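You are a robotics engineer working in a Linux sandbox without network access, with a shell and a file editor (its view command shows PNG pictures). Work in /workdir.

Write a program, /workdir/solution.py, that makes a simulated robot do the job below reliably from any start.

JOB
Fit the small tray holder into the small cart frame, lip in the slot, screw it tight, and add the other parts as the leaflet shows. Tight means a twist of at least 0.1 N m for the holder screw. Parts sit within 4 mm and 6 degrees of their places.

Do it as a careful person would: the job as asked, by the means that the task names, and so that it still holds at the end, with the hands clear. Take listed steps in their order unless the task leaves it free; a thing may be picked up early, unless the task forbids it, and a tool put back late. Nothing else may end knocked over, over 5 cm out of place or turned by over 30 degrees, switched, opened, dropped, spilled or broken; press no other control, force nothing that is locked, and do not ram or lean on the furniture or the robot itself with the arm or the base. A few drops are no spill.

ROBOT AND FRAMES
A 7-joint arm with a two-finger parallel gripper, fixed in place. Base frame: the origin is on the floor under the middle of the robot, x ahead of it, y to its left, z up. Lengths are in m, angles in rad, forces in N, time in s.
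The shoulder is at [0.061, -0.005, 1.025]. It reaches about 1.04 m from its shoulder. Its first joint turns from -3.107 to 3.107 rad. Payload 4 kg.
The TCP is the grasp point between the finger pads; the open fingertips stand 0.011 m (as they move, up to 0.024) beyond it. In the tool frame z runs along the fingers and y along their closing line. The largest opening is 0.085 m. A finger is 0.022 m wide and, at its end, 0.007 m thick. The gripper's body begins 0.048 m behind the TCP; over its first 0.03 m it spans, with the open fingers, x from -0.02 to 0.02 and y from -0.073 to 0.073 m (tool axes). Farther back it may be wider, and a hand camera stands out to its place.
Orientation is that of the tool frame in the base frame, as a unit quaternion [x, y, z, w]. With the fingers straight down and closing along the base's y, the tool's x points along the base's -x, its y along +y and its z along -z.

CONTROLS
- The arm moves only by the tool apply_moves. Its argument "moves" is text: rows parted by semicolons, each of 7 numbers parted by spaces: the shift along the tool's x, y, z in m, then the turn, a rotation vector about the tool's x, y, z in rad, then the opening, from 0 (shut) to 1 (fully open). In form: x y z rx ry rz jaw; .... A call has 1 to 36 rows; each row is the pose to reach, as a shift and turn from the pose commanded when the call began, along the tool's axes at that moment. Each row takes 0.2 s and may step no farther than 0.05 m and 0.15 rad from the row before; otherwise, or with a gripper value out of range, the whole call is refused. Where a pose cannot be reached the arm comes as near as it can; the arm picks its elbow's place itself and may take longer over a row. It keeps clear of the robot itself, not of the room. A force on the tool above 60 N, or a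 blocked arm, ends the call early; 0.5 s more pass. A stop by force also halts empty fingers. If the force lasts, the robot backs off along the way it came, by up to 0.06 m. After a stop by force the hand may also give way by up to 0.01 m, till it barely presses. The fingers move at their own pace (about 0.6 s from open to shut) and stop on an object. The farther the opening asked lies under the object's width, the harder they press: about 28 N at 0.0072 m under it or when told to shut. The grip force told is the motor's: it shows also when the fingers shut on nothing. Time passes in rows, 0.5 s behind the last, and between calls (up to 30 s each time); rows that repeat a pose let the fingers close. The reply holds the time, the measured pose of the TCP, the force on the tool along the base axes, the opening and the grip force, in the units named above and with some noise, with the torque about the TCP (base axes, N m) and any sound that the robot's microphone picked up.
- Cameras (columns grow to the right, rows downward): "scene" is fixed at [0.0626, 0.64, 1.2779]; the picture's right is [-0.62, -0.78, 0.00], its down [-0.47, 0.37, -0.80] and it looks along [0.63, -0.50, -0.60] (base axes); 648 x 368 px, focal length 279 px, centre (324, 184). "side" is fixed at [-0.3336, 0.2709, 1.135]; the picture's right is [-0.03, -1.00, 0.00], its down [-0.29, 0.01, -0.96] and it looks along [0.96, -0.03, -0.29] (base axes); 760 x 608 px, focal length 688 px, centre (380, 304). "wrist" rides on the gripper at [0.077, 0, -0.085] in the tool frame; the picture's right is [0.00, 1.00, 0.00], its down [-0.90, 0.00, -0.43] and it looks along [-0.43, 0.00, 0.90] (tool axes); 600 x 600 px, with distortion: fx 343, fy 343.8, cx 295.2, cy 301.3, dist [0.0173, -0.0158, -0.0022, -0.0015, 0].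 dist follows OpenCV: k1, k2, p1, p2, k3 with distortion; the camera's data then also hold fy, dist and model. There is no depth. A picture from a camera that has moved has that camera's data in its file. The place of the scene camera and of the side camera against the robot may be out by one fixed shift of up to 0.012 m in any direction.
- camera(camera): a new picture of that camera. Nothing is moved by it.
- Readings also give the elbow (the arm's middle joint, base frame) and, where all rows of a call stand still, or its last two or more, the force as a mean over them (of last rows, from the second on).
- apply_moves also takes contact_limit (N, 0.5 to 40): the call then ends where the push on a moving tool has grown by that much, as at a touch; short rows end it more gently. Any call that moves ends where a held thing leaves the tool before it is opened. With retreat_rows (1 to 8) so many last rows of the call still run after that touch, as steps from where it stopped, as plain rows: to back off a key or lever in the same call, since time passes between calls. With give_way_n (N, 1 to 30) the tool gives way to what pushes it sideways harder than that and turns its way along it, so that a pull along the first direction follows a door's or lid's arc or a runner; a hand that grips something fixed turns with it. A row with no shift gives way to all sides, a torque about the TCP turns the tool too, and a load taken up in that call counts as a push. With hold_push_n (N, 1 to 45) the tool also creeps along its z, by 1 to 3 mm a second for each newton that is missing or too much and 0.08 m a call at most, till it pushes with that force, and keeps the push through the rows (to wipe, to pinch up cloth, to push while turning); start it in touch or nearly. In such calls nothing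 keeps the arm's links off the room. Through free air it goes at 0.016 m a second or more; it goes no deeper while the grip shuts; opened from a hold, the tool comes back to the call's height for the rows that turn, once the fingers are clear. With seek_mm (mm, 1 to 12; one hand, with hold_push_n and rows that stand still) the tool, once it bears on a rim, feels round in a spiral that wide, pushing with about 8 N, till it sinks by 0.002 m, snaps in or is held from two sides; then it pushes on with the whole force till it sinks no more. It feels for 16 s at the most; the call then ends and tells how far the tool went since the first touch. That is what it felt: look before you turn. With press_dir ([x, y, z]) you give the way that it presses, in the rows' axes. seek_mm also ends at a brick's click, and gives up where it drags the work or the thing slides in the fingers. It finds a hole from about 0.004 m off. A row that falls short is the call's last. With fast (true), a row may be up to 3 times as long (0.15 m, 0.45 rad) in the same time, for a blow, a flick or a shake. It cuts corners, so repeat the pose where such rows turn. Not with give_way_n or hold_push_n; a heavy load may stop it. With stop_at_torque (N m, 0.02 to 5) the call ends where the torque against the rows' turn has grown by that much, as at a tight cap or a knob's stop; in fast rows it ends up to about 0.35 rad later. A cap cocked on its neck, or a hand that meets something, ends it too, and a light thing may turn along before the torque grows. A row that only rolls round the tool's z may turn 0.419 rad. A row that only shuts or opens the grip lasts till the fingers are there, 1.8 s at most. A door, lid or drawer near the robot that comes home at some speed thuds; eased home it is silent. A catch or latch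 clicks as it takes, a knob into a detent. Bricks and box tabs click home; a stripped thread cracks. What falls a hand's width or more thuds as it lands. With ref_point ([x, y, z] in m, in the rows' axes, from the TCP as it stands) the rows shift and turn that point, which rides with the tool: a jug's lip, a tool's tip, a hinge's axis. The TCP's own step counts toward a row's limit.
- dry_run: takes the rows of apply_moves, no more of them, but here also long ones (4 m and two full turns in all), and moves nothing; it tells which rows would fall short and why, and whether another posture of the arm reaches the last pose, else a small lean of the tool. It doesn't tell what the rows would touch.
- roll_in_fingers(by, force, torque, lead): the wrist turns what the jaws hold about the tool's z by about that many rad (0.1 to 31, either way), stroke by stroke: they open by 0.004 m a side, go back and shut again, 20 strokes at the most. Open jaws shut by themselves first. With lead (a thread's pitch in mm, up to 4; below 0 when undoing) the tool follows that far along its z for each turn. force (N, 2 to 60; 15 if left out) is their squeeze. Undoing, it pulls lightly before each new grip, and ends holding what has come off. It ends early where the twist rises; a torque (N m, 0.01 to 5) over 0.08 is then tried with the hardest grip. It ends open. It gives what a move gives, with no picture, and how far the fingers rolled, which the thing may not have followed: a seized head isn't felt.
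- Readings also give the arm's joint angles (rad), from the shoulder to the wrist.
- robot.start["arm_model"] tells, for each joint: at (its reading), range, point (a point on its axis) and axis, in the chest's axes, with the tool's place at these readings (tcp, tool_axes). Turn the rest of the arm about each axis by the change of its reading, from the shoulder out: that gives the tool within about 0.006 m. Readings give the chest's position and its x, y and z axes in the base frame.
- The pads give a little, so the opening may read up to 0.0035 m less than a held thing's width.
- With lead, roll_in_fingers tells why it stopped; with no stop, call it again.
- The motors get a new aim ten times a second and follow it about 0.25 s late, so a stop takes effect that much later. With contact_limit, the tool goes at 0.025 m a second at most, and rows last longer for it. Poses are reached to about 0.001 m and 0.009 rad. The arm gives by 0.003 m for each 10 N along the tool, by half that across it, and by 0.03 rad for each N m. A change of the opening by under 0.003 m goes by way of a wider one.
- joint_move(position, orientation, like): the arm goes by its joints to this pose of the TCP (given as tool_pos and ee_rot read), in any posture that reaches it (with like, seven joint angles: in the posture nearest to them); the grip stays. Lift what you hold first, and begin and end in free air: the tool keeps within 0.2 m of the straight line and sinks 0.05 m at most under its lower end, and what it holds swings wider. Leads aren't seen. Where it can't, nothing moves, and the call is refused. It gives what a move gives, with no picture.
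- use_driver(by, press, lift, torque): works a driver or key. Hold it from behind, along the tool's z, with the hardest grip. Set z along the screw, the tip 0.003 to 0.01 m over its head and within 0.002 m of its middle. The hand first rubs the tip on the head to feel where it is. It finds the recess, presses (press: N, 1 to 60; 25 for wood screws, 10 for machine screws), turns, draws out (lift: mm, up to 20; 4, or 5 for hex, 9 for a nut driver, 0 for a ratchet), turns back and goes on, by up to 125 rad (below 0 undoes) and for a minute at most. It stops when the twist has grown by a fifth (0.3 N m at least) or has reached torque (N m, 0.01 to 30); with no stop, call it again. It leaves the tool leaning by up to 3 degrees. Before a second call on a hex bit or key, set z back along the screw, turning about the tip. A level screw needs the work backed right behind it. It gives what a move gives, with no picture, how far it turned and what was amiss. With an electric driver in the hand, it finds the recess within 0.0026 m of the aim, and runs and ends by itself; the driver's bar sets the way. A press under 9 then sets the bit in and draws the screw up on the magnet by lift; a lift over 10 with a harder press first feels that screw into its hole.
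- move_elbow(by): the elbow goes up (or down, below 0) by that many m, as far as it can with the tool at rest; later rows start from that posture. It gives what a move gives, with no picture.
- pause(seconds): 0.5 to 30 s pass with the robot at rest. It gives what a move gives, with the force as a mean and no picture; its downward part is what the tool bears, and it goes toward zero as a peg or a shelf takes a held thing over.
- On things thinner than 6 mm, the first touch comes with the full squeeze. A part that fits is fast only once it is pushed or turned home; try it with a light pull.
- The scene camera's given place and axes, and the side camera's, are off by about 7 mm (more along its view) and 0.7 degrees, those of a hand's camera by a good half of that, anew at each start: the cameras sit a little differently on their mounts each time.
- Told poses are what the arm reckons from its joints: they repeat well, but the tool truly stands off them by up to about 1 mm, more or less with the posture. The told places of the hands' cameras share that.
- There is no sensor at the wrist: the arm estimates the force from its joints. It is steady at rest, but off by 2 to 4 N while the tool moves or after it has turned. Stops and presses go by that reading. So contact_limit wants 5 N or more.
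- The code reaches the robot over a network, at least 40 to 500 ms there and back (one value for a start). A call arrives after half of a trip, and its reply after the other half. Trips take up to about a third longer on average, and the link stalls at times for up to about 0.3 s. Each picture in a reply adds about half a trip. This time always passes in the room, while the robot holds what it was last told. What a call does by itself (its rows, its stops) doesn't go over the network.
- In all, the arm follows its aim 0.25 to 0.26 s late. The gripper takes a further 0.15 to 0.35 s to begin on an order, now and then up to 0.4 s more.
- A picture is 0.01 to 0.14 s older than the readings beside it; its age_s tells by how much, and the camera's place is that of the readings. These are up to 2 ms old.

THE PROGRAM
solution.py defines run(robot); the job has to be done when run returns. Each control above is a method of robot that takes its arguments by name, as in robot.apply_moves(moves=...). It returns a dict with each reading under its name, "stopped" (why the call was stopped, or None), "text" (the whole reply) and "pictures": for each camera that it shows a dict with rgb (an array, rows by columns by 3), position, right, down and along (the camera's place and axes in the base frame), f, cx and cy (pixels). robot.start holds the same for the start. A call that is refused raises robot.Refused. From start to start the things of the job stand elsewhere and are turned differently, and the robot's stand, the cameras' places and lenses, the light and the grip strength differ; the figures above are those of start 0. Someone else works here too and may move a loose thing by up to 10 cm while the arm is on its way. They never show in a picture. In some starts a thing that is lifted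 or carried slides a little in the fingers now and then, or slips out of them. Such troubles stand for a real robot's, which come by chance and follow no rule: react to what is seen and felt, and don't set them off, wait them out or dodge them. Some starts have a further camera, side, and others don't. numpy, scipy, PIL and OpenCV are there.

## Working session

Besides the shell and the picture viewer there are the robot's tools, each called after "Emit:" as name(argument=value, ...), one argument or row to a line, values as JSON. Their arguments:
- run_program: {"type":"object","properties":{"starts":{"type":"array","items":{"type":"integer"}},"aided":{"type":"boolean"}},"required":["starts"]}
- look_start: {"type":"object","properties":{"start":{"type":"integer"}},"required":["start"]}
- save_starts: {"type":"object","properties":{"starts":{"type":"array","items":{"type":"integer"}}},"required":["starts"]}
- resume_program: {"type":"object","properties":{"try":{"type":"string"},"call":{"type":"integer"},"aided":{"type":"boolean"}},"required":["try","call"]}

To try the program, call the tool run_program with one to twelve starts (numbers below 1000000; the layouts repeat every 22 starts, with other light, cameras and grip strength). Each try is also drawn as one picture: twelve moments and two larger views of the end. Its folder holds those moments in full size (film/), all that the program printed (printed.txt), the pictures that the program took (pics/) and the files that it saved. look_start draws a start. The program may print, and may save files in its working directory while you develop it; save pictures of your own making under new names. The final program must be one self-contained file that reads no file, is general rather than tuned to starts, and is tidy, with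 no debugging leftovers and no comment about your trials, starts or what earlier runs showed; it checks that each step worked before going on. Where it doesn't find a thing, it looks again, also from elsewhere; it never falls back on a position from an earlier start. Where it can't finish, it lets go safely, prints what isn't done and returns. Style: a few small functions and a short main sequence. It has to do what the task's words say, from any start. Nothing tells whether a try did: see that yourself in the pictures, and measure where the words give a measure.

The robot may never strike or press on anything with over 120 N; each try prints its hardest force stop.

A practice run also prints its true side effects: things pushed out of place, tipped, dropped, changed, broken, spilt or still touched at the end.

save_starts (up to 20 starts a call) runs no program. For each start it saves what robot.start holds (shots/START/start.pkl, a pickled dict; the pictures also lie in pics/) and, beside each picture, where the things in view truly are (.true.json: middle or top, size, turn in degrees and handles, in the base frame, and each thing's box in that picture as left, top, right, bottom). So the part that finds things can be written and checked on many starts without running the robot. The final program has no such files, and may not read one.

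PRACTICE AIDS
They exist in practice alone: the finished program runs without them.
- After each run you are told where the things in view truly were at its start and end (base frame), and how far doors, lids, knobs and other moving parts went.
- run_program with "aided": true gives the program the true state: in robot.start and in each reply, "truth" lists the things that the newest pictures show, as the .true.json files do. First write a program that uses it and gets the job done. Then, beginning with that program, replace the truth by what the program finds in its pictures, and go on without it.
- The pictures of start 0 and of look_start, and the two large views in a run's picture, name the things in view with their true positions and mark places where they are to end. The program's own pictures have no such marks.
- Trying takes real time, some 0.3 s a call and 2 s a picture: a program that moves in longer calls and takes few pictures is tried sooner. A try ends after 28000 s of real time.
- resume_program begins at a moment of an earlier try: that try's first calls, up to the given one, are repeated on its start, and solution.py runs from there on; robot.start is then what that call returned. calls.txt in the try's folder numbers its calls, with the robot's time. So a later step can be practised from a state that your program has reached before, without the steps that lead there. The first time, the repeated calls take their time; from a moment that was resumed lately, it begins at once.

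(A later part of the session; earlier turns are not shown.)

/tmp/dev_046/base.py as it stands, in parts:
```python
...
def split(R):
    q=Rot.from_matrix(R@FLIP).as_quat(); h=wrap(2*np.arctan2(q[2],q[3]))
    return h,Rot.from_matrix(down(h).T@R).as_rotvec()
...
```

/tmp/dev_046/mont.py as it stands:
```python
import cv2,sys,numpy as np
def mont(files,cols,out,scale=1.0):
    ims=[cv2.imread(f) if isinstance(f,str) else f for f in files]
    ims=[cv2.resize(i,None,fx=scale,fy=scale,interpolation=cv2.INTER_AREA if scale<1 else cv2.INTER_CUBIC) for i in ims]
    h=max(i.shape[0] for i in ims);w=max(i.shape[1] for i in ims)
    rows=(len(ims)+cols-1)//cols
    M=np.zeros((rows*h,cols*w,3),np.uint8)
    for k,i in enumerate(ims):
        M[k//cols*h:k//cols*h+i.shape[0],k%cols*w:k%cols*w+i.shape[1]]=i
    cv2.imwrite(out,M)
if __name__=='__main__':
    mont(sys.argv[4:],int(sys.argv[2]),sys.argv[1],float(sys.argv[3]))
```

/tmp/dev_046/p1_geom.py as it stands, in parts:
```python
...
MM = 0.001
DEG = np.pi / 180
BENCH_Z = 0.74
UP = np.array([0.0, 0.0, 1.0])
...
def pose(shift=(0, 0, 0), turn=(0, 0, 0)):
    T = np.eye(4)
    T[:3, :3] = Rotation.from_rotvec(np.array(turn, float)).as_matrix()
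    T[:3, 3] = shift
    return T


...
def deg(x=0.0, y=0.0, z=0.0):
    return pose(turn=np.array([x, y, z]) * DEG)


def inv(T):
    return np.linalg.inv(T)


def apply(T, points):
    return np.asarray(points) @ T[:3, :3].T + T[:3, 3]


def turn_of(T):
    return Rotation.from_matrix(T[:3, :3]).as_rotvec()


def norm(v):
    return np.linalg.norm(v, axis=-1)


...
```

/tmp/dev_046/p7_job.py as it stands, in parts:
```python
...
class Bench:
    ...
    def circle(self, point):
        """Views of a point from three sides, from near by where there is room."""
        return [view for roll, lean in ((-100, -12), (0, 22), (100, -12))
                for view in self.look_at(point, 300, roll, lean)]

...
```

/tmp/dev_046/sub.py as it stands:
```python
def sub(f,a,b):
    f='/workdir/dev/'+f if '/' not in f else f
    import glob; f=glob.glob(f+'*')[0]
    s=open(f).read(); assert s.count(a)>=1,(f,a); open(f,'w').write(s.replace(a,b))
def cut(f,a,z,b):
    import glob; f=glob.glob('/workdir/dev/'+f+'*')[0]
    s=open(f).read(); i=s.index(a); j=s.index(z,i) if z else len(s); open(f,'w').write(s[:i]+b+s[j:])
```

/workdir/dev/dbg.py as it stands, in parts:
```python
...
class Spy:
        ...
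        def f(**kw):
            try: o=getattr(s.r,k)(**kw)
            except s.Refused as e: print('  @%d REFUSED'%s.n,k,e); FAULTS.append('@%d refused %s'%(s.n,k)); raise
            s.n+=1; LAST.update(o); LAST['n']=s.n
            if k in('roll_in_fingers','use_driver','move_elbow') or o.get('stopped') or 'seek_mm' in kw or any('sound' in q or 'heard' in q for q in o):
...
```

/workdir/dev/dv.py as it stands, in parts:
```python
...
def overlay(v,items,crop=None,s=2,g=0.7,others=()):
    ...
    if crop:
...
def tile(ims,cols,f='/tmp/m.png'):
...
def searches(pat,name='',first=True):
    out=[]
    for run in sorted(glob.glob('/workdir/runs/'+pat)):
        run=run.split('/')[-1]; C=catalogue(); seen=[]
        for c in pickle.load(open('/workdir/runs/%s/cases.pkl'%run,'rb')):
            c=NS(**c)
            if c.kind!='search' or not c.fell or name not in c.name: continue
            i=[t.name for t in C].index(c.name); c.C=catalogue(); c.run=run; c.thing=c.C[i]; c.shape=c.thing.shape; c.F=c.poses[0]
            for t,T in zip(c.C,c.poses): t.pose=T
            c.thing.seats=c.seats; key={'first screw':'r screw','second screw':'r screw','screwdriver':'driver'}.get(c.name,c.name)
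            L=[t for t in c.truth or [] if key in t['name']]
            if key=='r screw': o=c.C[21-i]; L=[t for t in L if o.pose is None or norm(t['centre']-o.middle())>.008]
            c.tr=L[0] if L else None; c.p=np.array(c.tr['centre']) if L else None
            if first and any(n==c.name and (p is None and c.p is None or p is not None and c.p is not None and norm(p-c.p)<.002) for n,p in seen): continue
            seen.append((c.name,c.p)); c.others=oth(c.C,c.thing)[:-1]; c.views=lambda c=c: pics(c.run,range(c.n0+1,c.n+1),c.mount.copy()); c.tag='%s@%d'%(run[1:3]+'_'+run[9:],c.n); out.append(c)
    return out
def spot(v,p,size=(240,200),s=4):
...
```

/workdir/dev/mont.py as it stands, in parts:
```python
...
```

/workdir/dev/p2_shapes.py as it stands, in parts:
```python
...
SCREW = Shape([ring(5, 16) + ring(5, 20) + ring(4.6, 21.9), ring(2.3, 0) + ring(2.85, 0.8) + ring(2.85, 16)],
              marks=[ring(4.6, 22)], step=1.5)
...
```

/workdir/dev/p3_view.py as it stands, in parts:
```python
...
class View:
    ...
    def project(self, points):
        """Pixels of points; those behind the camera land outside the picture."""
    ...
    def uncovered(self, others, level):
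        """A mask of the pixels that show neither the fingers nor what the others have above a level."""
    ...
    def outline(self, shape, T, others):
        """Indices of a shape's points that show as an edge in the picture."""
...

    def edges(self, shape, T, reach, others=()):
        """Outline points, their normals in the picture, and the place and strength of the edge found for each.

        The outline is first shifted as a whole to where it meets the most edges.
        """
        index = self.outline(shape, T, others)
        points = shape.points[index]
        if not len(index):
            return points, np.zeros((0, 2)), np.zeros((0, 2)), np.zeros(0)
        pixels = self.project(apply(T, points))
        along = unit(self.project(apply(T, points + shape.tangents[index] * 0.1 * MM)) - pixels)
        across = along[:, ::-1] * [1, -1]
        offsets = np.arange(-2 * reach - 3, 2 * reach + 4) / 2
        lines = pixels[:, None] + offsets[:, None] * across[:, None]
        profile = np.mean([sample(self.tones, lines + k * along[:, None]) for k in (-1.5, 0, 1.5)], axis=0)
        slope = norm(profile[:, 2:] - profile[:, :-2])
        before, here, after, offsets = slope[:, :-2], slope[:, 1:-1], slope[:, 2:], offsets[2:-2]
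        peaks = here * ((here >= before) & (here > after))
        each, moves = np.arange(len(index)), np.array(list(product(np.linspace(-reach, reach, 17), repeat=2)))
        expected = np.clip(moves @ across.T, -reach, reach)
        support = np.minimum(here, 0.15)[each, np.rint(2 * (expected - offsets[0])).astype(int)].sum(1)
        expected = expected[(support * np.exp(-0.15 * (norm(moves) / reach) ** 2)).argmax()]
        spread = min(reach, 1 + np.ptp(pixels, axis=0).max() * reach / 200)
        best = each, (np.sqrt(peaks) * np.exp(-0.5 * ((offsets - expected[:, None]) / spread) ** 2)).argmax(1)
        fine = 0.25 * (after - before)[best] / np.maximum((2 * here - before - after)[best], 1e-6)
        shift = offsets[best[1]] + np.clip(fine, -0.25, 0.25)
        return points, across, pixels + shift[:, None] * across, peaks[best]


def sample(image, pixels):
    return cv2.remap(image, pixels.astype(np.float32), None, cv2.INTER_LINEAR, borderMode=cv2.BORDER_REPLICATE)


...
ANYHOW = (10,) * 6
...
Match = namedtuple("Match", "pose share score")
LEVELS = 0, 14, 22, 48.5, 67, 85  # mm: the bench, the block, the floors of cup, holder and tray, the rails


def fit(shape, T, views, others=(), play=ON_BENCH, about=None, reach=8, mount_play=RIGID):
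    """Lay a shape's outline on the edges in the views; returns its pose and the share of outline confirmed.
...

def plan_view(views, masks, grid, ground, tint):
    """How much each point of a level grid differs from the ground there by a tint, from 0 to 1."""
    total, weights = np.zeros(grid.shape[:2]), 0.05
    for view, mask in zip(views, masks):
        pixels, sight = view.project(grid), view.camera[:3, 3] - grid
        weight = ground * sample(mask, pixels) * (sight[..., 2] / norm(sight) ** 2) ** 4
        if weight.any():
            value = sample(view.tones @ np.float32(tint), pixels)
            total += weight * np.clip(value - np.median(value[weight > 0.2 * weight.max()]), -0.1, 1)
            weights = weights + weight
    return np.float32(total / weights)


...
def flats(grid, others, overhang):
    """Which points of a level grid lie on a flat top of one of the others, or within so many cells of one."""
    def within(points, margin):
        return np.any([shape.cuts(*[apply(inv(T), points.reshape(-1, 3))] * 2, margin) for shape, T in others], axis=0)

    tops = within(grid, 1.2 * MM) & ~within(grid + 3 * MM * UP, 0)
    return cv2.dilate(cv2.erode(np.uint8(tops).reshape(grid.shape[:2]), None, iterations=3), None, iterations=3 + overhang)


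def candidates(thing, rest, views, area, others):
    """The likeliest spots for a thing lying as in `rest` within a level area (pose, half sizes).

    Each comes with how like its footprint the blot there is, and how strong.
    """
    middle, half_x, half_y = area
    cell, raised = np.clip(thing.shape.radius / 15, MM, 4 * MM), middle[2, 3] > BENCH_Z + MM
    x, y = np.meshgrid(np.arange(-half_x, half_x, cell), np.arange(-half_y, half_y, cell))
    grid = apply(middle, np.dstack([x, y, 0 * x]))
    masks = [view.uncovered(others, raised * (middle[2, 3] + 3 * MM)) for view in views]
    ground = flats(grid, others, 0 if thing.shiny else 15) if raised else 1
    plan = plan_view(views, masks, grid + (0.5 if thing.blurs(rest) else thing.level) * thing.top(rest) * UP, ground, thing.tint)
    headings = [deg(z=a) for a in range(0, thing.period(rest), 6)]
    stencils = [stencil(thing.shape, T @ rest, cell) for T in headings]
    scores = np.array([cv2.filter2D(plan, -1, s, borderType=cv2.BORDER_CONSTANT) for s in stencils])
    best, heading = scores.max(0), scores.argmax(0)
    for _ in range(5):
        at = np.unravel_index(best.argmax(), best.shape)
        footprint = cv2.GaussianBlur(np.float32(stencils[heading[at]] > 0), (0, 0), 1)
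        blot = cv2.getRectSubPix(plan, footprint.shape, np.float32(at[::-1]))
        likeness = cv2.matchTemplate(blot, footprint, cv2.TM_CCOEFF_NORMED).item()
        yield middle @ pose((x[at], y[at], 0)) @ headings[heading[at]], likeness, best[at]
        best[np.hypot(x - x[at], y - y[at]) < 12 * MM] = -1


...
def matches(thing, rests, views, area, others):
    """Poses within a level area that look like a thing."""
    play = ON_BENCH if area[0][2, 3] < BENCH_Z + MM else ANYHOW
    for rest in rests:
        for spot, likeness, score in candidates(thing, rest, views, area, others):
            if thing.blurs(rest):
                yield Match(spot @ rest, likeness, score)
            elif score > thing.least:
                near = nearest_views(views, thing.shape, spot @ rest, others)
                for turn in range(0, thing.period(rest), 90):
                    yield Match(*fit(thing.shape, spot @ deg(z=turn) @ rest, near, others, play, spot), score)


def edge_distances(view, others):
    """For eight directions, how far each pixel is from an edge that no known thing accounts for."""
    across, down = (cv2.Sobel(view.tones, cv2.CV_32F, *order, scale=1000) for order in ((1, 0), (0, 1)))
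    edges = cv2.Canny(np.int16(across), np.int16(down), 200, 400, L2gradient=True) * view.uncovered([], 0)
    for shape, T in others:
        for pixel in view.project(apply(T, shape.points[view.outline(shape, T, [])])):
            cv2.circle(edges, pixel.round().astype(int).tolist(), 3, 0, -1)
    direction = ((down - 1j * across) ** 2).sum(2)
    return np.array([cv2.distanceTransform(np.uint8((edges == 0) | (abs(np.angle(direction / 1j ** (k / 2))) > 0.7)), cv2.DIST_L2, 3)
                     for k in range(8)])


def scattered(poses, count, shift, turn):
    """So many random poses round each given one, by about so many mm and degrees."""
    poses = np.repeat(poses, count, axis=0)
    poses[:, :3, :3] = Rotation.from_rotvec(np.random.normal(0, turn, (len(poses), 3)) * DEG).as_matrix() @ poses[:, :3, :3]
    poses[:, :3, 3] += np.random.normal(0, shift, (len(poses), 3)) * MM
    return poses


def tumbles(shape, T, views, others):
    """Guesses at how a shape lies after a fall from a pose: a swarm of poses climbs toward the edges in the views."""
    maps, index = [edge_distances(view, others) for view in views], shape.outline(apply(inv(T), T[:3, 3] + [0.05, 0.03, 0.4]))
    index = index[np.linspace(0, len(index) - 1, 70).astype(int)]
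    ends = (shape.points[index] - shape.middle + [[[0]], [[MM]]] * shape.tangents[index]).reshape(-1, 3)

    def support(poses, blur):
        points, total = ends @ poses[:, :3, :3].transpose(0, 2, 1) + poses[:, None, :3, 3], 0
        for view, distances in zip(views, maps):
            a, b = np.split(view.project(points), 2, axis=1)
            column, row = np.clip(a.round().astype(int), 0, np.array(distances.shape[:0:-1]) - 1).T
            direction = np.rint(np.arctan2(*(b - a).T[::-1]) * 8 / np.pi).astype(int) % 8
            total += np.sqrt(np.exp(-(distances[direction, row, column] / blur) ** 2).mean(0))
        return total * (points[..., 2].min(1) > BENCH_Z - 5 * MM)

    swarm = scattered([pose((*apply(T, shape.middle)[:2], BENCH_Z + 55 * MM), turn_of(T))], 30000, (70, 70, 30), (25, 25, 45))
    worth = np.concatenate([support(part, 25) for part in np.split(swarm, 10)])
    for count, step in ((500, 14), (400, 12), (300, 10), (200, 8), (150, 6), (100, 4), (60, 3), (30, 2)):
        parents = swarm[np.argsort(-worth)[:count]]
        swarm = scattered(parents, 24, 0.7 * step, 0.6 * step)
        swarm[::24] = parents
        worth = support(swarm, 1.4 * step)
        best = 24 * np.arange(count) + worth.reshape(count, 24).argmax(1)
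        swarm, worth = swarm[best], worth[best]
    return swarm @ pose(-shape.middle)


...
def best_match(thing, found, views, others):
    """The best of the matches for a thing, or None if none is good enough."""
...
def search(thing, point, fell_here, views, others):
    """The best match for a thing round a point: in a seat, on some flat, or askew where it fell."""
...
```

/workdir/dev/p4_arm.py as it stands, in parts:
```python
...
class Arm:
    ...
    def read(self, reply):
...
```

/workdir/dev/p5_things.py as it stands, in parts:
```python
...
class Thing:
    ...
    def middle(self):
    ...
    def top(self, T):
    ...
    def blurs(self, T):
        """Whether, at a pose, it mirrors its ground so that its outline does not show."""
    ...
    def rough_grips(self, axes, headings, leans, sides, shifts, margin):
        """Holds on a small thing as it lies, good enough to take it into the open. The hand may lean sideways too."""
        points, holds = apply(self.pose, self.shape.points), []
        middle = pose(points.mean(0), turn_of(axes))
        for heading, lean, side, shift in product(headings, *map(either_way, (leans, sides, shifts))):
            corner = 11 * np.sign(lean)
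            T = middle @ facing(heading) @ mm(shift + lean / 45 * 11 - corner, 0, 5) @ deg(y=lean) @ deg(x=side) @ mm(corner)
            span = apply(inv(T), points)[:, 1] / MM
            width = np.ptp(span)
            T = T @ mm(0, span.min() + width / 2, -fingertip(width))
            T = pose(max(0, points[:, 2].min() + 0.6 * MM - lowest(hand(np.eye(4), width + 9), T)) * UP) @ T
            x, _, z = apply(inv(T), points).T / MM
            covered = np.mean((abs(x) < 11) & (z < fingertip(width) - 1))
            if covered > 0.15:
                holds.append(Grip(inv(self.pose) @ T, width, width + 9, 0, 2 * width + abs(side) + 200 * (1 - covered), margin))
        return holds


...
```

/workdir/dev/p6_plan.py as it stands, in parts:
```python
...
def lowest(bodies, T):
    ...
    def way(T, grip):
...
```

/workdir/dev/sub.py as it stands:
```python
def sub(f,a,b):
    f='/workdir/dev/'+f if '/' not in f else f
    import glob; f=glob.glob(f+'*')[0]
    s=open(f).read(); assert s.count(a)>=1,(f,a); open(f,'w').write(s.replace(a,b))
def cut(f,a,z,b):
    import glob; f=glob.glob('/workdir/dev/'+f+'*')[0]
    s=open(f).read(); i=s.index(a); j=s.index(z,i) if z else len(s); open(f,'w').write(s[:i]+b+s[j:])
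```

View /tmp/m.png

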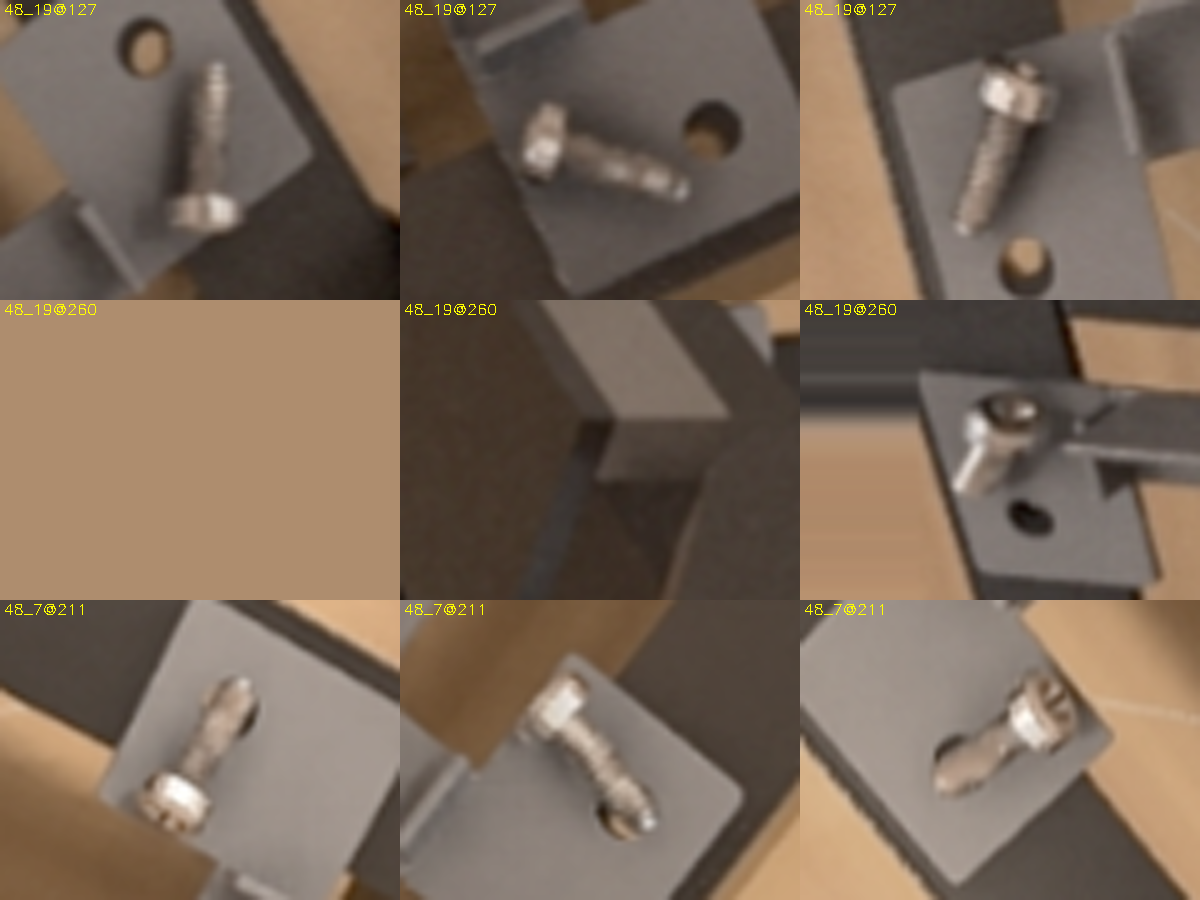

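```bash
cd /workdir; cat dev/ev.py dev/ev.sh; python - <<'E'
exec(open('/workdir/dev/sub.py').read())
sub('p3','''    plan = plan_view(views, masks, grid + (0.5 if thing.blurs(rest) else thing.level) * thing.top(rest) * UP, ground, thing.tint)
''','''    tint = ON_METAL if thing.shiny and middle[2, 3] > WOOD_TOP else thing.tint
    plan = plan_view(views, masks, grid + (0.5 if thing.blurs(rest) else thing.level) * thing.top(rest) * UP, ground, tint)
''')
sub('p3','''            if thing.blurs(rest):
''','''            if thing.blurs(rest) and spot[2, 3] < WOOD_TOP:
''')
sub('p3','''the floors of cup, holder and tray, the rails
''','''the floors of cup, holder and tray, the rails
WOOD_TOP = BENCH_Z + 15 * MM
ON_METAL = 0, 3, 3  # the tint of a shiny thing against grey metal: it mirrors the wood
''')
E
cat > /tmp/a.py <<'E'
exec(open('/workdir/dev/dv.py').read())
ims=[]
for r in ('048_start19','048_start7','054_start111'):
  for c in [c for c in searches(r,' screw') if c.p is not None and c.p[2]>.775 and c.tr['tilt']>30][:1]:
    V=c.views(); th=c.thing; area=pose((*c.point[:2],BENCH_Z+.085)),.17,.17
    print(c.tag,[(((s[:3,3]-c.p)*1000).round()[:2],round(l,2),round(float(sc),2)) for s,l,sc in candidates(th,th.falls[0],V,area,c.others)])
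    m=search(th,c.point,True,V,c.others)
    if m: print('  ',(apply(m.pose,SCREW.middle)-c.p)*1000,np.arccos(m.pose[2,2])/DEG,c.tr['tilt'],m[1:]); ims+=[overlay(v,[(SCREW,m.pose)],(300,240),5) for v in V[:3]]
tile(ims,3)
E
python /tmp/a.py
```

```text
# ev.py RUNPATTERN [name] [part 0/1]: offline re-run of the first searches
exec(open('/workdir/dev/dv.py').read())
def fp(c,T): U=inv(c.F)@T; return '%s t%d'%((apply(U,c.shape.middle)*1000).round().astype(int),np.arccos(U[2,2].clip(-1,1))/DEG)
L=searches(sys.argv[1],sys.argv[2])
for c in L[int(sys.argv[3])::2]:
    t0=time.time(); m=search(c.thing,c.point,True,c.views(),c.others); d=norm(apply(m.pose,c.shape.middle)-c.p)*1000 if m and c.p is not None else 999
    print(c.tag,c.name[-5:],*(['ok%.0f'%d,'t%d/%d'%(np.arccos(m.pose[2,2].clip(-1,1))/DEG,c.tr['tilt'])] if d<6 else ['MISS',c.tr and ((apply(inv(c.F),c.p)*1000).round().astype(int).tolist(),c.tr['tilt']),m and fp(c,m.pose)]),m and '%.2f/%.2f'%m[1:],'%.0fs'%(time.time()-t0),end='; ' if d<6 else '\n',flush=True)
export OMP_NUM_THREADS=1 OPENBLAS_NUM_THREADS=1; cd /workdir; python dev/ev.py "$1" "$2" 0 > /tmp/o1 2>&1 & python dev/ev.py "$1" "$2" 1 > /tmp/o2 2>&1; wait; cat /tmp/o1 /tmp/o2 | head -40
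48_19@127 [(array([154.,  47.]), 0.44, 0.55), (array([21., 47.]), 0.6, 0.46), (array([141.,  47.]), 0.44, 0.41), (array([34., 47.]), 0.56, 0.4), (array([47., 47.]), 0.53, 0.4)]
48_7@211 [(array([ 150., -153.]), 0.72, 0.53), (array([17., 63.]), 0.62, 0.45), (array([   9., -160.]), 0.55, 0.38), (array([1., 1.]), 0.63, 0.38), (array([150.,  63.]), 0.48, 0.37)]
   [  11.15 -166.78  -13.32] 76.76322775264734 73 (np.float64(0.9722222222222222), np.float32(0.4023925))
54_111@158 [(array([29., 77.]), 0.64, 0.52), (array([162.,  76.]), 0.46, 0.47), (array([58., 77.]), 0.57, 0.44), (array([46., 77.]), 0.58, 0.43), (array([70., 77.]), 0.55, 0.43)]
   [151.87 -44.43 -51.49] 83.13557426822294 74 (np.float64(0.7285714285714285), np.float32(0.37354425))
```

```bash
cd /workdir; python - <<'E'
exec(open('/workdir/dev/sub.py').read())
sub('p3','''ON_METAL = 0, 3, 3  # the tint of a shiny thing against grey metal: it mirrors the wood
''','')
sub('p3','''    tint = ON_METAL if thing.shiny and middle[2, 3] > WOOD_TOP else thing.tint
    plan = plan_view(views, masks, grid + (0.5 if thing.blurs(rest) else thing.level) * thing.top(rest) * UP, ground, tint)
''','''    if thing.shiny and middle[2, 3] > WOOD_TOP:
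        images = [cv2.dilate(view.new_edges(others)[0], None) for view in views]
    else:
        images = [view.tones @ np.float32(thing.tint) for view in views]
    plan = plan_view(views, images, masks, grid + (0.5 if thing.blurs(rest) else thing.level) * thing.top(rest) * UP, ground)
''')
sub('p3','''def plan_view(views, masks, grid, ground, tint):
    """How much each point of a level grid differs from the ground there by a tint, from 0 to 1."""''','''def plan_view(views, images, masks, grid, ground):
    """How much each point of a level grid stands out from the ground in images made from the views, from 0 to 1."""''')
sub('p3','for view, mask in zip(views, masks):','for view, image, mask in zip(views, images, masks):')
sub('p3','sample(view.tones @ np.float32(tint), pixels)','sample(image, pixels)')
cut('p3','def edge_distances(','def scattered','''def edge_distances(edges, direction):
    """For eight directions, how far each pixel is from an edge that runs that way."""
    elsewhere = [(edges == 0) | (abs(np.angle(direction / 1j ** (k / 2))) > 0.7) for k in range(8)]
    return np.array([cv2.distanceTransform(np.uint8(mask), cv2.DIST_L2, 3) for mask in elsewhere])


''')
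sub('p3','[edge_distances(view, others) for view in views]','[edge_distances(*view.new_edges(others)) for view in views]')
sub('p3','''    def edges(self, shape''','''    def new_edges(self, others):
        """A mask of the edges that no known thing accounts for, and their doubled directions as complex numbers."""
        across, down = (cv2.Sobel(self.tones, cv2.CV_32F, *order, scale=1000) for order in ((1, 0), (0, 1)))
        edges = (cv2.Canny(np.int16(across), np.int16(down), 200, 400, L2gradient=True) > 0) * self.uncovered([], 0)
        for shape, T in others:
            for pixel in self.project(apply(T, shape.points[self.outline(shape, T, [])])).round().astype(int).tolist():
                cv2.circle(edges, pixel, 3, 0, -1)
        return edges, ((down - 1j * across) ** 2).sum(2)

    def edges(self, shape''')
E
time python /tmp/a.py
```

```text
48_19@127 [(array([-1., -0.]), 0.66, 0.54), (array([ -3., -12.]), 0.61, 0.44), (array([  -6., -126.]), 0.65, 0.34), (array([   4., -134.]), 0.52, 0.32), (array([  25., -147.]), 0.52, 0.26)]
48_7@211 [(array([-0.,  1.]), 0.87, 0.57), (array([  -6., -106.]), 0.61, 0.37), (array([  -6., -118.]), 0.56, 0.36), (array([136.,  23.]), 0.43, 0.33), (array([ 126., -121.]), 0.58, 0.33)]
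   [  2.9  -14.27  -8.53] 86.97298433162543 73 (np.float64(0.8918918918918919), 0.3)
54_111@158 [(array([ 3., 12.]), 0.81, 0.49), (array([ -1., -96.]), 0.67, 0.37), (array([ 11., -96.]), 0.61, 0.37), (array([10., 24.]), 0.43, 0.3), (array([-2., 23.]), 0.35, 0.19)]
   [ 12.66 -99.1   -6.09] 96.30839864484292 74 (np.float64(0.8289473684210527), np.float32(0.36571553))
real	0m27.132s
user	0m33.966s
sys	0m0.396s
```

```bash
cd /workdir; cat > /tmp/b.py <<'E'
exec(open('/workdir/dev/dv.py').read())
ims=[]
for r in ('048_start19','048_start7','054_start111'):
  for c in [c for c in searches(r,' screw') if c.p is not None and c.p[2]>.775 and c.tr['tilt']>30][:1]:
    V=c.views(); th=c.thing; area=pose((*c.point[:2],BENCH_Z+.085)),.17,.17
    s,l,sc=next(candidates(th,th.falls[0],V,area,c.others))
    F=[fit(SCREW,s@deg(z=a)@th.falls[0],V,c.others,ANYHOW,s) for a in (0,90,180,270)]
    print(c.tag,[(((apply(T,SCREW.middle)-c.p)*1000).round(),round(sh,2)) for T,sh in F]); T=max(F,key=lambda f:f[1])[0]
    ims+=[overlay(v,[(SCREW,T)],(300,240),5) for v in V[:3]]
    v=V[0]; e=v.new_edges(c.others)[0]; v.rgb=v.rgb.copy(); v.rgb[e>0]=(255,0,0); ims.append(spot(v,c.p,(300,240),3))
tile(ims,4)
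E
python /tmp/b.py
```

```text
48_19@127 [(array([-1., -1., -4.]), np.float64(0.5)), (array([-1.,  3.,  5.]), np.float64(0.28)), (array([-2.,  0.,  4.]), np.float64(0.42)), (array([-6.,  2., -4.]), np.float64(0.43))]
48_7@211 [(array([ 2., -1., -8.]), np.float64(0.8)), (array([-1.,  2., -4.]), np.float64(0.56)), (array([ 1.,  0., -1.]), np.float64(0.7)), (array([ 2., -1.,  7.]), np.float64(0.32))]
54_111@158 [(array([ 3.,  9., -3.]), np.float64(0.54)), (array([ 2., 13.,  3.]), np.float64(0.39)), (array([  2.,  10., -12.]), 0.0), (array([ 1., 12.,  7.]), np.float64(0.35))]
```

View /tmp/m.png

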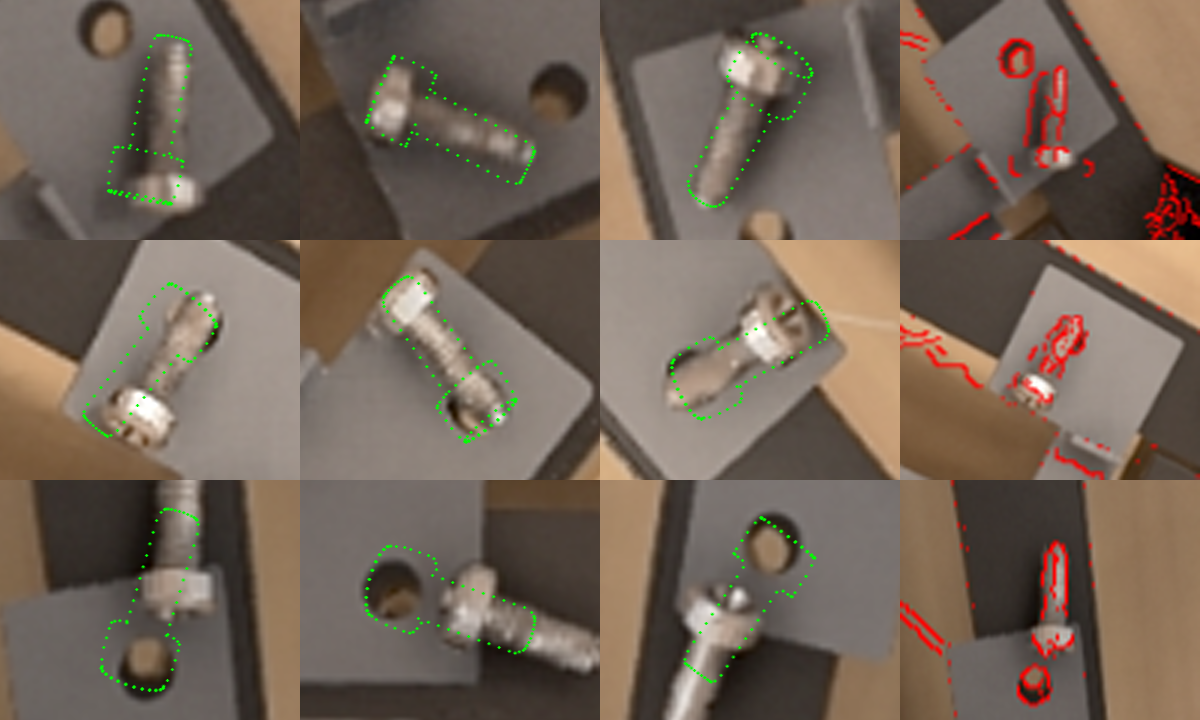

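```bash
cd /workdir; python - <<'E'
exec(open('/workdir/dev/sub.py').read())
sub('p3','            if thing.blurs(rest) and spot[2, 3] < WOOD_TOP:\n','            if thing.blurs(rest):\n')
sub('p3','[cv2.dilate(view.new_edges(others)[0], None) for view in views]','[view.glints(others) for view in views]')
sub('p3','''        edges = (cv2.Canny(np.int16(across), np.int16(down), 200, 400, L2gradient=True) > 0) * self.uncovered([], 0)
        for shape, T in others:
            for pixel in self.project(apply(T, shape.points[self.outline(shape, T, [])])).round().astype(int).tolist():
                cv2.circle(edges, pixel, 3, 0, -1)
        return edges, ((down - 1j * across) ** 2).sum(2)
''','''        edges, new = cv2.Canny(np.int16(across), np.int16(down), 200, 400, L2gradient=True) > 0, self.uncovered([], 0)
        for shape, T in others:
            for pixel in self.project(apply(T, shape.points[self.outline(shape, T, [])])).round().astype(int).tolist():
                cv2.circle(new, pixel, 3, 0, -1)
        return edges * cv2.morphologyEx(new, cv2.MORPH_OPEN, np.ones((7, 7))), ((down - 1j * across) ** 2).sum(2)

    def glints(self, others):
        """How much each pixel looks like a small shiny thing on dull metal: bright in its surround, not wood, full of edges."""
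        brightness, warmth = np.log(self.tones[..., 0]), self.tones[..., 1:].sum(2)
        spots = np.minimum(2 * cv2.morphologyEx(brightness, cv2.MORPH_TOPHAT, np.ones((19, 19))), 0.6)
        wood = cv2.dilate(np.float32(warmth > 0.7 * np.median(warmth)), np.ones((5, 5)))
        return (spots + 0.3 * cv2.dilate(self.new_edges(others)[0], None)) * (1 - wood)
''')
sub('p3','48.5, 67, 85  # mm: the bench, the block, the floors of cup, holder and tray, the rails','48.5, 67, 86.4  # mm: the bench, the block, the floors of cup, holder and tray, the ears and rails')
sub('p3','tops = within(grid, 1.2 * MM) & ~within(grid + 3 * MM * UP, 0)','tops = within(grid - 1.3 * MM * UP, 1.8 * MM) & ~within(grid + 3 * MM * UP, 0)')
E
cat > /tmp/b.py <<'E'
exec(open('/workdir/dev/dv.py').read())
ims=[]
for r in ('048_start19','048_start7','054_start111'):
  for c in [c for c in searches(r,' screw') if c.p is not None and c.p[2]>.775 and c.tr['tilt']>30][:1]:
    V=c.views(); th=c.thing; area=pose((*c.point[:2],BENCH_Z+.0864)),.17,.17
    L=list(candidates(th,th.falls[0],V,area,c.others)); T=L[0][0]@th.falls[0]
    print(c.tag,[(((s[:3,3]-c.p)*1000).round()[:2].tolist(),round(l,2),round(float(sc),2)) for s,l,sc in L])
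    ims+=[overlay(v,[(SCREW,T)],(300,240),5) for v in V[:3]]
    m=search(th,c.point,True,V,c.others); print('   ',m and ((apply(m.pose,SCREW.middle)-c.p)*1000,np.arccos(m.pose[2,2])/DEG,m[1:]))
    v=V[0]; v.rgb=np.uint8(np.dstack([v.glints(c.others)]*3)*255); ims.append(spot(v,c.p,(300,240),3))
tile(ims,4)
E
python /tmp/b.py
```

```text
48_19@127 [([-3.0, -24.0], 0.65, 0.34), ([-9.0, -128.0], 0.81, 0.31), ([-10.0, -14.0], 0.63, 0.28), ([-10.0, -0.0], 0.61, 0.27), ([0.0, -120.0], 0.66, 0.26)]
    (array([  -9.86, -129.23,   -0.15]), np.float64(80.5), (0.7890095710754395, np.float32(0.30639026)))
48_7@211 [([-14.0, 1.0], 0.75, 0.33), ([-14.0, -110.0], 0.81, 0.33), ([30.0, 18.0], 0.81, 0.3), ([-5.0, -7.0], 0.61, 0.27), ([-5.0, -102.0], 0.71, 0.27)]
    (array([ -14.26, -110.52,    0.85]), np.float64(80.5), (0.8094257712364197, np.float32(0.33191648)))
54_111@158 [([2.0, -87.0], 0.72, 0.31), ([-2.0, 10.0], 0.69, 0.31), ([131.0, -106.0], 0.71, 0.26), ([-6.0, -96.0], 0.6, 0.23), ([119.0, -106.0], 0.65, 0.22)]
    (array([  1.82, -87.15,   0.85]), np.float64(80.50000000000001), (0.7200403809547424, np.float32(0.30827478)))
```

View /tmp/m.png

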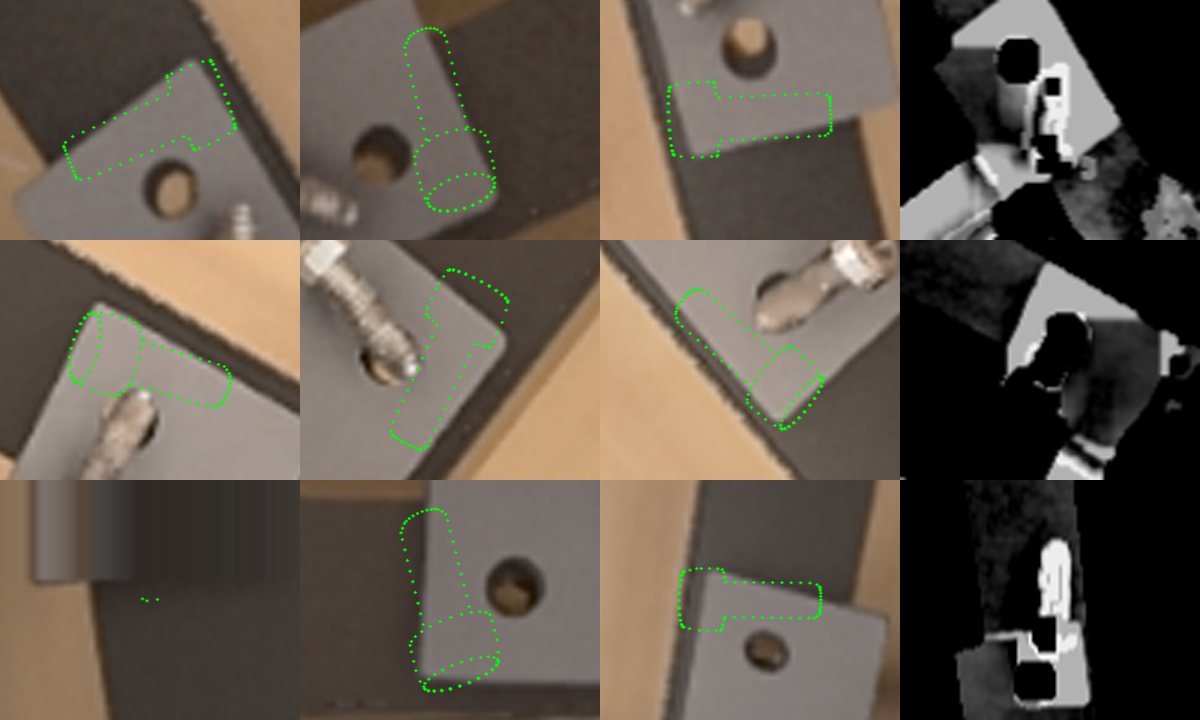

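```bash
cd /workdir; python - <<'E'
exec(open('/workdir/dev/sub.py').read())
cut('p3','    def glints','    def edges(','''    def glints(self, others):
        """How much each pixel looks like a shiny thing on dull metal: warmer, but less so than wood, and full of edges."""
        warmth = self.tones[..., 1:].sum(2)
        grey, wood = np.percentile(warmth, (12, 70))
        between = cv2.morphologyEx(np.float32(abs((warmth - grey) / (wood - grey) - 0.42) < 0.3), cv2.MORPH_OPEN, np.ones((4, 4)))
        edges = self.new_edges(others)[0]
        return 0.4 * cv2.dilate(edges, None) + 0.4 * between * cv2.dilate(edges, np.ones((9, 9)))

''')
E
python /tmp/b.py
```

```text
48_19@127 [([-1.0, -0.0], 0.79, 0.34), ([-3.0, -12.0], 0.59, 0.21), ([-7.0, -178.0], 0.62, 0.21), ([-14.0, 36.0], 0.74, 0.2), ([4.0, 11.0], 0.46, 0.17)]
    (array([-0.93, -0.19, -0.15]), np.float64(80.5), (0.7928400039672852, np.float32(0.3439363)))
48_7@211 [([-0.0, 1.0], 0.83, 0.31), ([-11.0, 6.0], 0.61, 0.19), ([-18.0, 52.0], 0.64, 0.18), ([8.0, -160.0], 0.52, 0.14), ([-6.0, -105.0], 0.57, 0.14)]
    (array([-0.02,  0.62,  0.85]), np.float64(80.5), (0.8280771970748901, np.float32(0.30724877)))
54_111@158 [([-0.0, -1.0], 0.83, 0.36), ([4.0, 11.0], 0.64, 0.24), ([-7.0, -11.0], 0.48, 0.16), ([9.0, -92.0], 0.68, 0.14), ([-2.0, -97.0], 0.5, 0.14)]
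    (array([-0.4 , -1.37,  0.85]), np.float64(80.5), (0.833771288394928, np.float32(0.35542092)))
```

View /tmp/m.png

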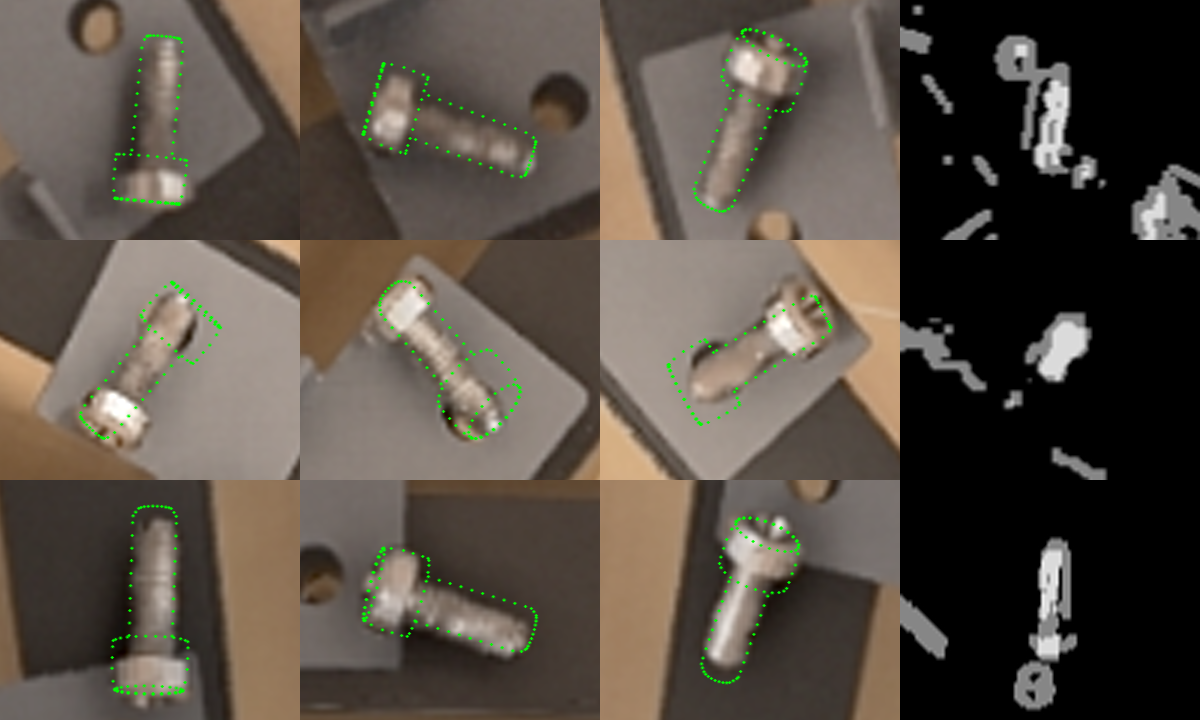

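```bash
cd /workdir; python - <<'E'
exec(open('/workdir/dev/sub.py').read())
sub('p3','return 0.4 * cv2.dilate(edges, None) + 0.4 * between * cv2.dilate(edges, np.ones((9, 9)))','return 0.3 * (cv2.dilate(edges, None) + between * cv2.dilate(edges, np.ones((9, 9))))')
sub('p5','''        middle = pose(points.mean(0), turn_of(axes))
''','''        middle, ground = pose(points.mean(0), turn_of(axes)), points[:, 2].min()
        ground += (0.6 + margin * (ground > BENCH_Z + 10 * MM)) * MM
''')
sub('p5','max(0, points[:, 2].min() + 0.6 * MM - lowest(','max(0, ground - lowest(')
E
cat > /tmp/c.py <<'E'
exec(open('/workdir/dev/dv.py').read().replace("or not c.fell ",""))
import multiprocessing as mp
cv2.setNumThreads(1)
def one(r):
    out=[]
    try: S=searches(r,'',first=False)
    except: return out
    S=[c for c in S if norm(apply(inv(c.F),c.point)[:2])<.25]
    for c in S[:1]+S[3:4]:
        th=c.C[-1]; O=[(u.shape,u.pose) for u in c.C[:-2] if u.pose is not None and (u is not c.thing or c.match)]
        if c.match and c.thing not in c.C[-2:]: O=[(s,c.match[0] if s is c.shape else T) for s,T in O]
        V=c.views()
        if len(V)<2: continue
        M=[m for lv in LEVELS[2:] for m in matches(th,[*th.rests,*th.falls],V,(pose((*c.point[:2],BENCH_Z+lv*MM)),.17,.17),O)]
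        m=best_match(th,M,V,O)
        if m:
            d=min([norm(t['centre']-apply(m.pose,SCREW.middle)) for t in c.truth if 'r screw' in t['name']]+[9])
            out.append('%s %s %s t%d %.2f/%.2f %s'%(c.tag,c.name[-6:],(apply(inv(c.F)@m.pose,SCREW.middle)*1000).round(),np.arccos(m.pose[2,2])/DEG,*m[1:],'TRUE' if d<.006 else 'false'))
        else: out.append('')
    return out
R=sum(mp.Pool(2).map(one,[r.split('/')[-1] for r in sorted(glob.glob('/workdir/runs/05[014]_*'))]),[])
print(len(R)); print('\n'.join(r for r in R if r))
E
OMP_NUM_THREADS=1 OPENBLAS_NUM_THREADS=1 timeout 570 python /tmp/c.py
```

```text
40
50_59@259 driver [-57. -97.  82.] t9 0.89/0.20 TRUE
50_62@286 driver [108. 109.  91.] t80 0.81/0.26 false
50_63@406 insert [-20. 110.  91.] t80 0.75/0.25 false
50_64@337 se cup [ 58. -98.  80.] t5 1.00/0.32 TRUE
50_65@322 driver [-58. -98.  80.] t6 0.76/0.30 TRUE
50_66@50 rainer [ 47. 102.  91.] t80 0.81/0.20 false
50_66@340 driver [131. 163.  26.] t80 0.75/0.32 false
50_67@272 driver [-57. -99.  89.] t25 0.77/0.37 false
50_67@293 driver [-56. -98.  89.] t19 0.74/0.34 false
51_69@270  screw [-107.  109.   91.] t80 0.85/0.25 false
51_75@127  screw [198. 169.  26.] t80 0.74/0.28 false
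51_81@430 e clip [ 36. -70.  91.] t80 0.72/0.27 false
51_83@60 se cup [ 45. 101.  91.] t80 0.80/0.22 false
51_88@389 p tray [131. 161.  26.] t80 0.75/0.37 false
51_89@52 e clip [ 44. 101.  91.] t80 0.80/0.20 false
51_89@74 e clip [44. 99. 91.] t80 0.80/0.23 false
51_90@58 rainer [ 48. 101.  91.] t80 0.75/0.20 false
54_105@61 se cup [ 46. 101.  91.] t80 0.75/0.19 false
54_111@158  screw [ -40. -103.   91.] t80 0.83/0.27 TRUE
54_73@74 rainer [-11.  98.  91.] t80 0.79/0.32 false
54_73@470 insert [-53. -94.  91.] t80 0.79/0.26 false
54_74@98 se cup [ 45. 100.  91.] t80 0.76/0.23 false
54_74@407 insert [ 108. -103.   91.] t80 0.79/0.24 false
54_77@81 rainer [179. 144.  26.] t80 0.76/0.25 false
54_77@474 rainer [-57. -98.  83.] t10 0.88/0.33 TRUE
54_91@348 driver [ -8. -92.  91.] t80 0.74/0.23 false
54_91@441 driver [-50. -97.  91.] t80 0.79/0.24 false
```

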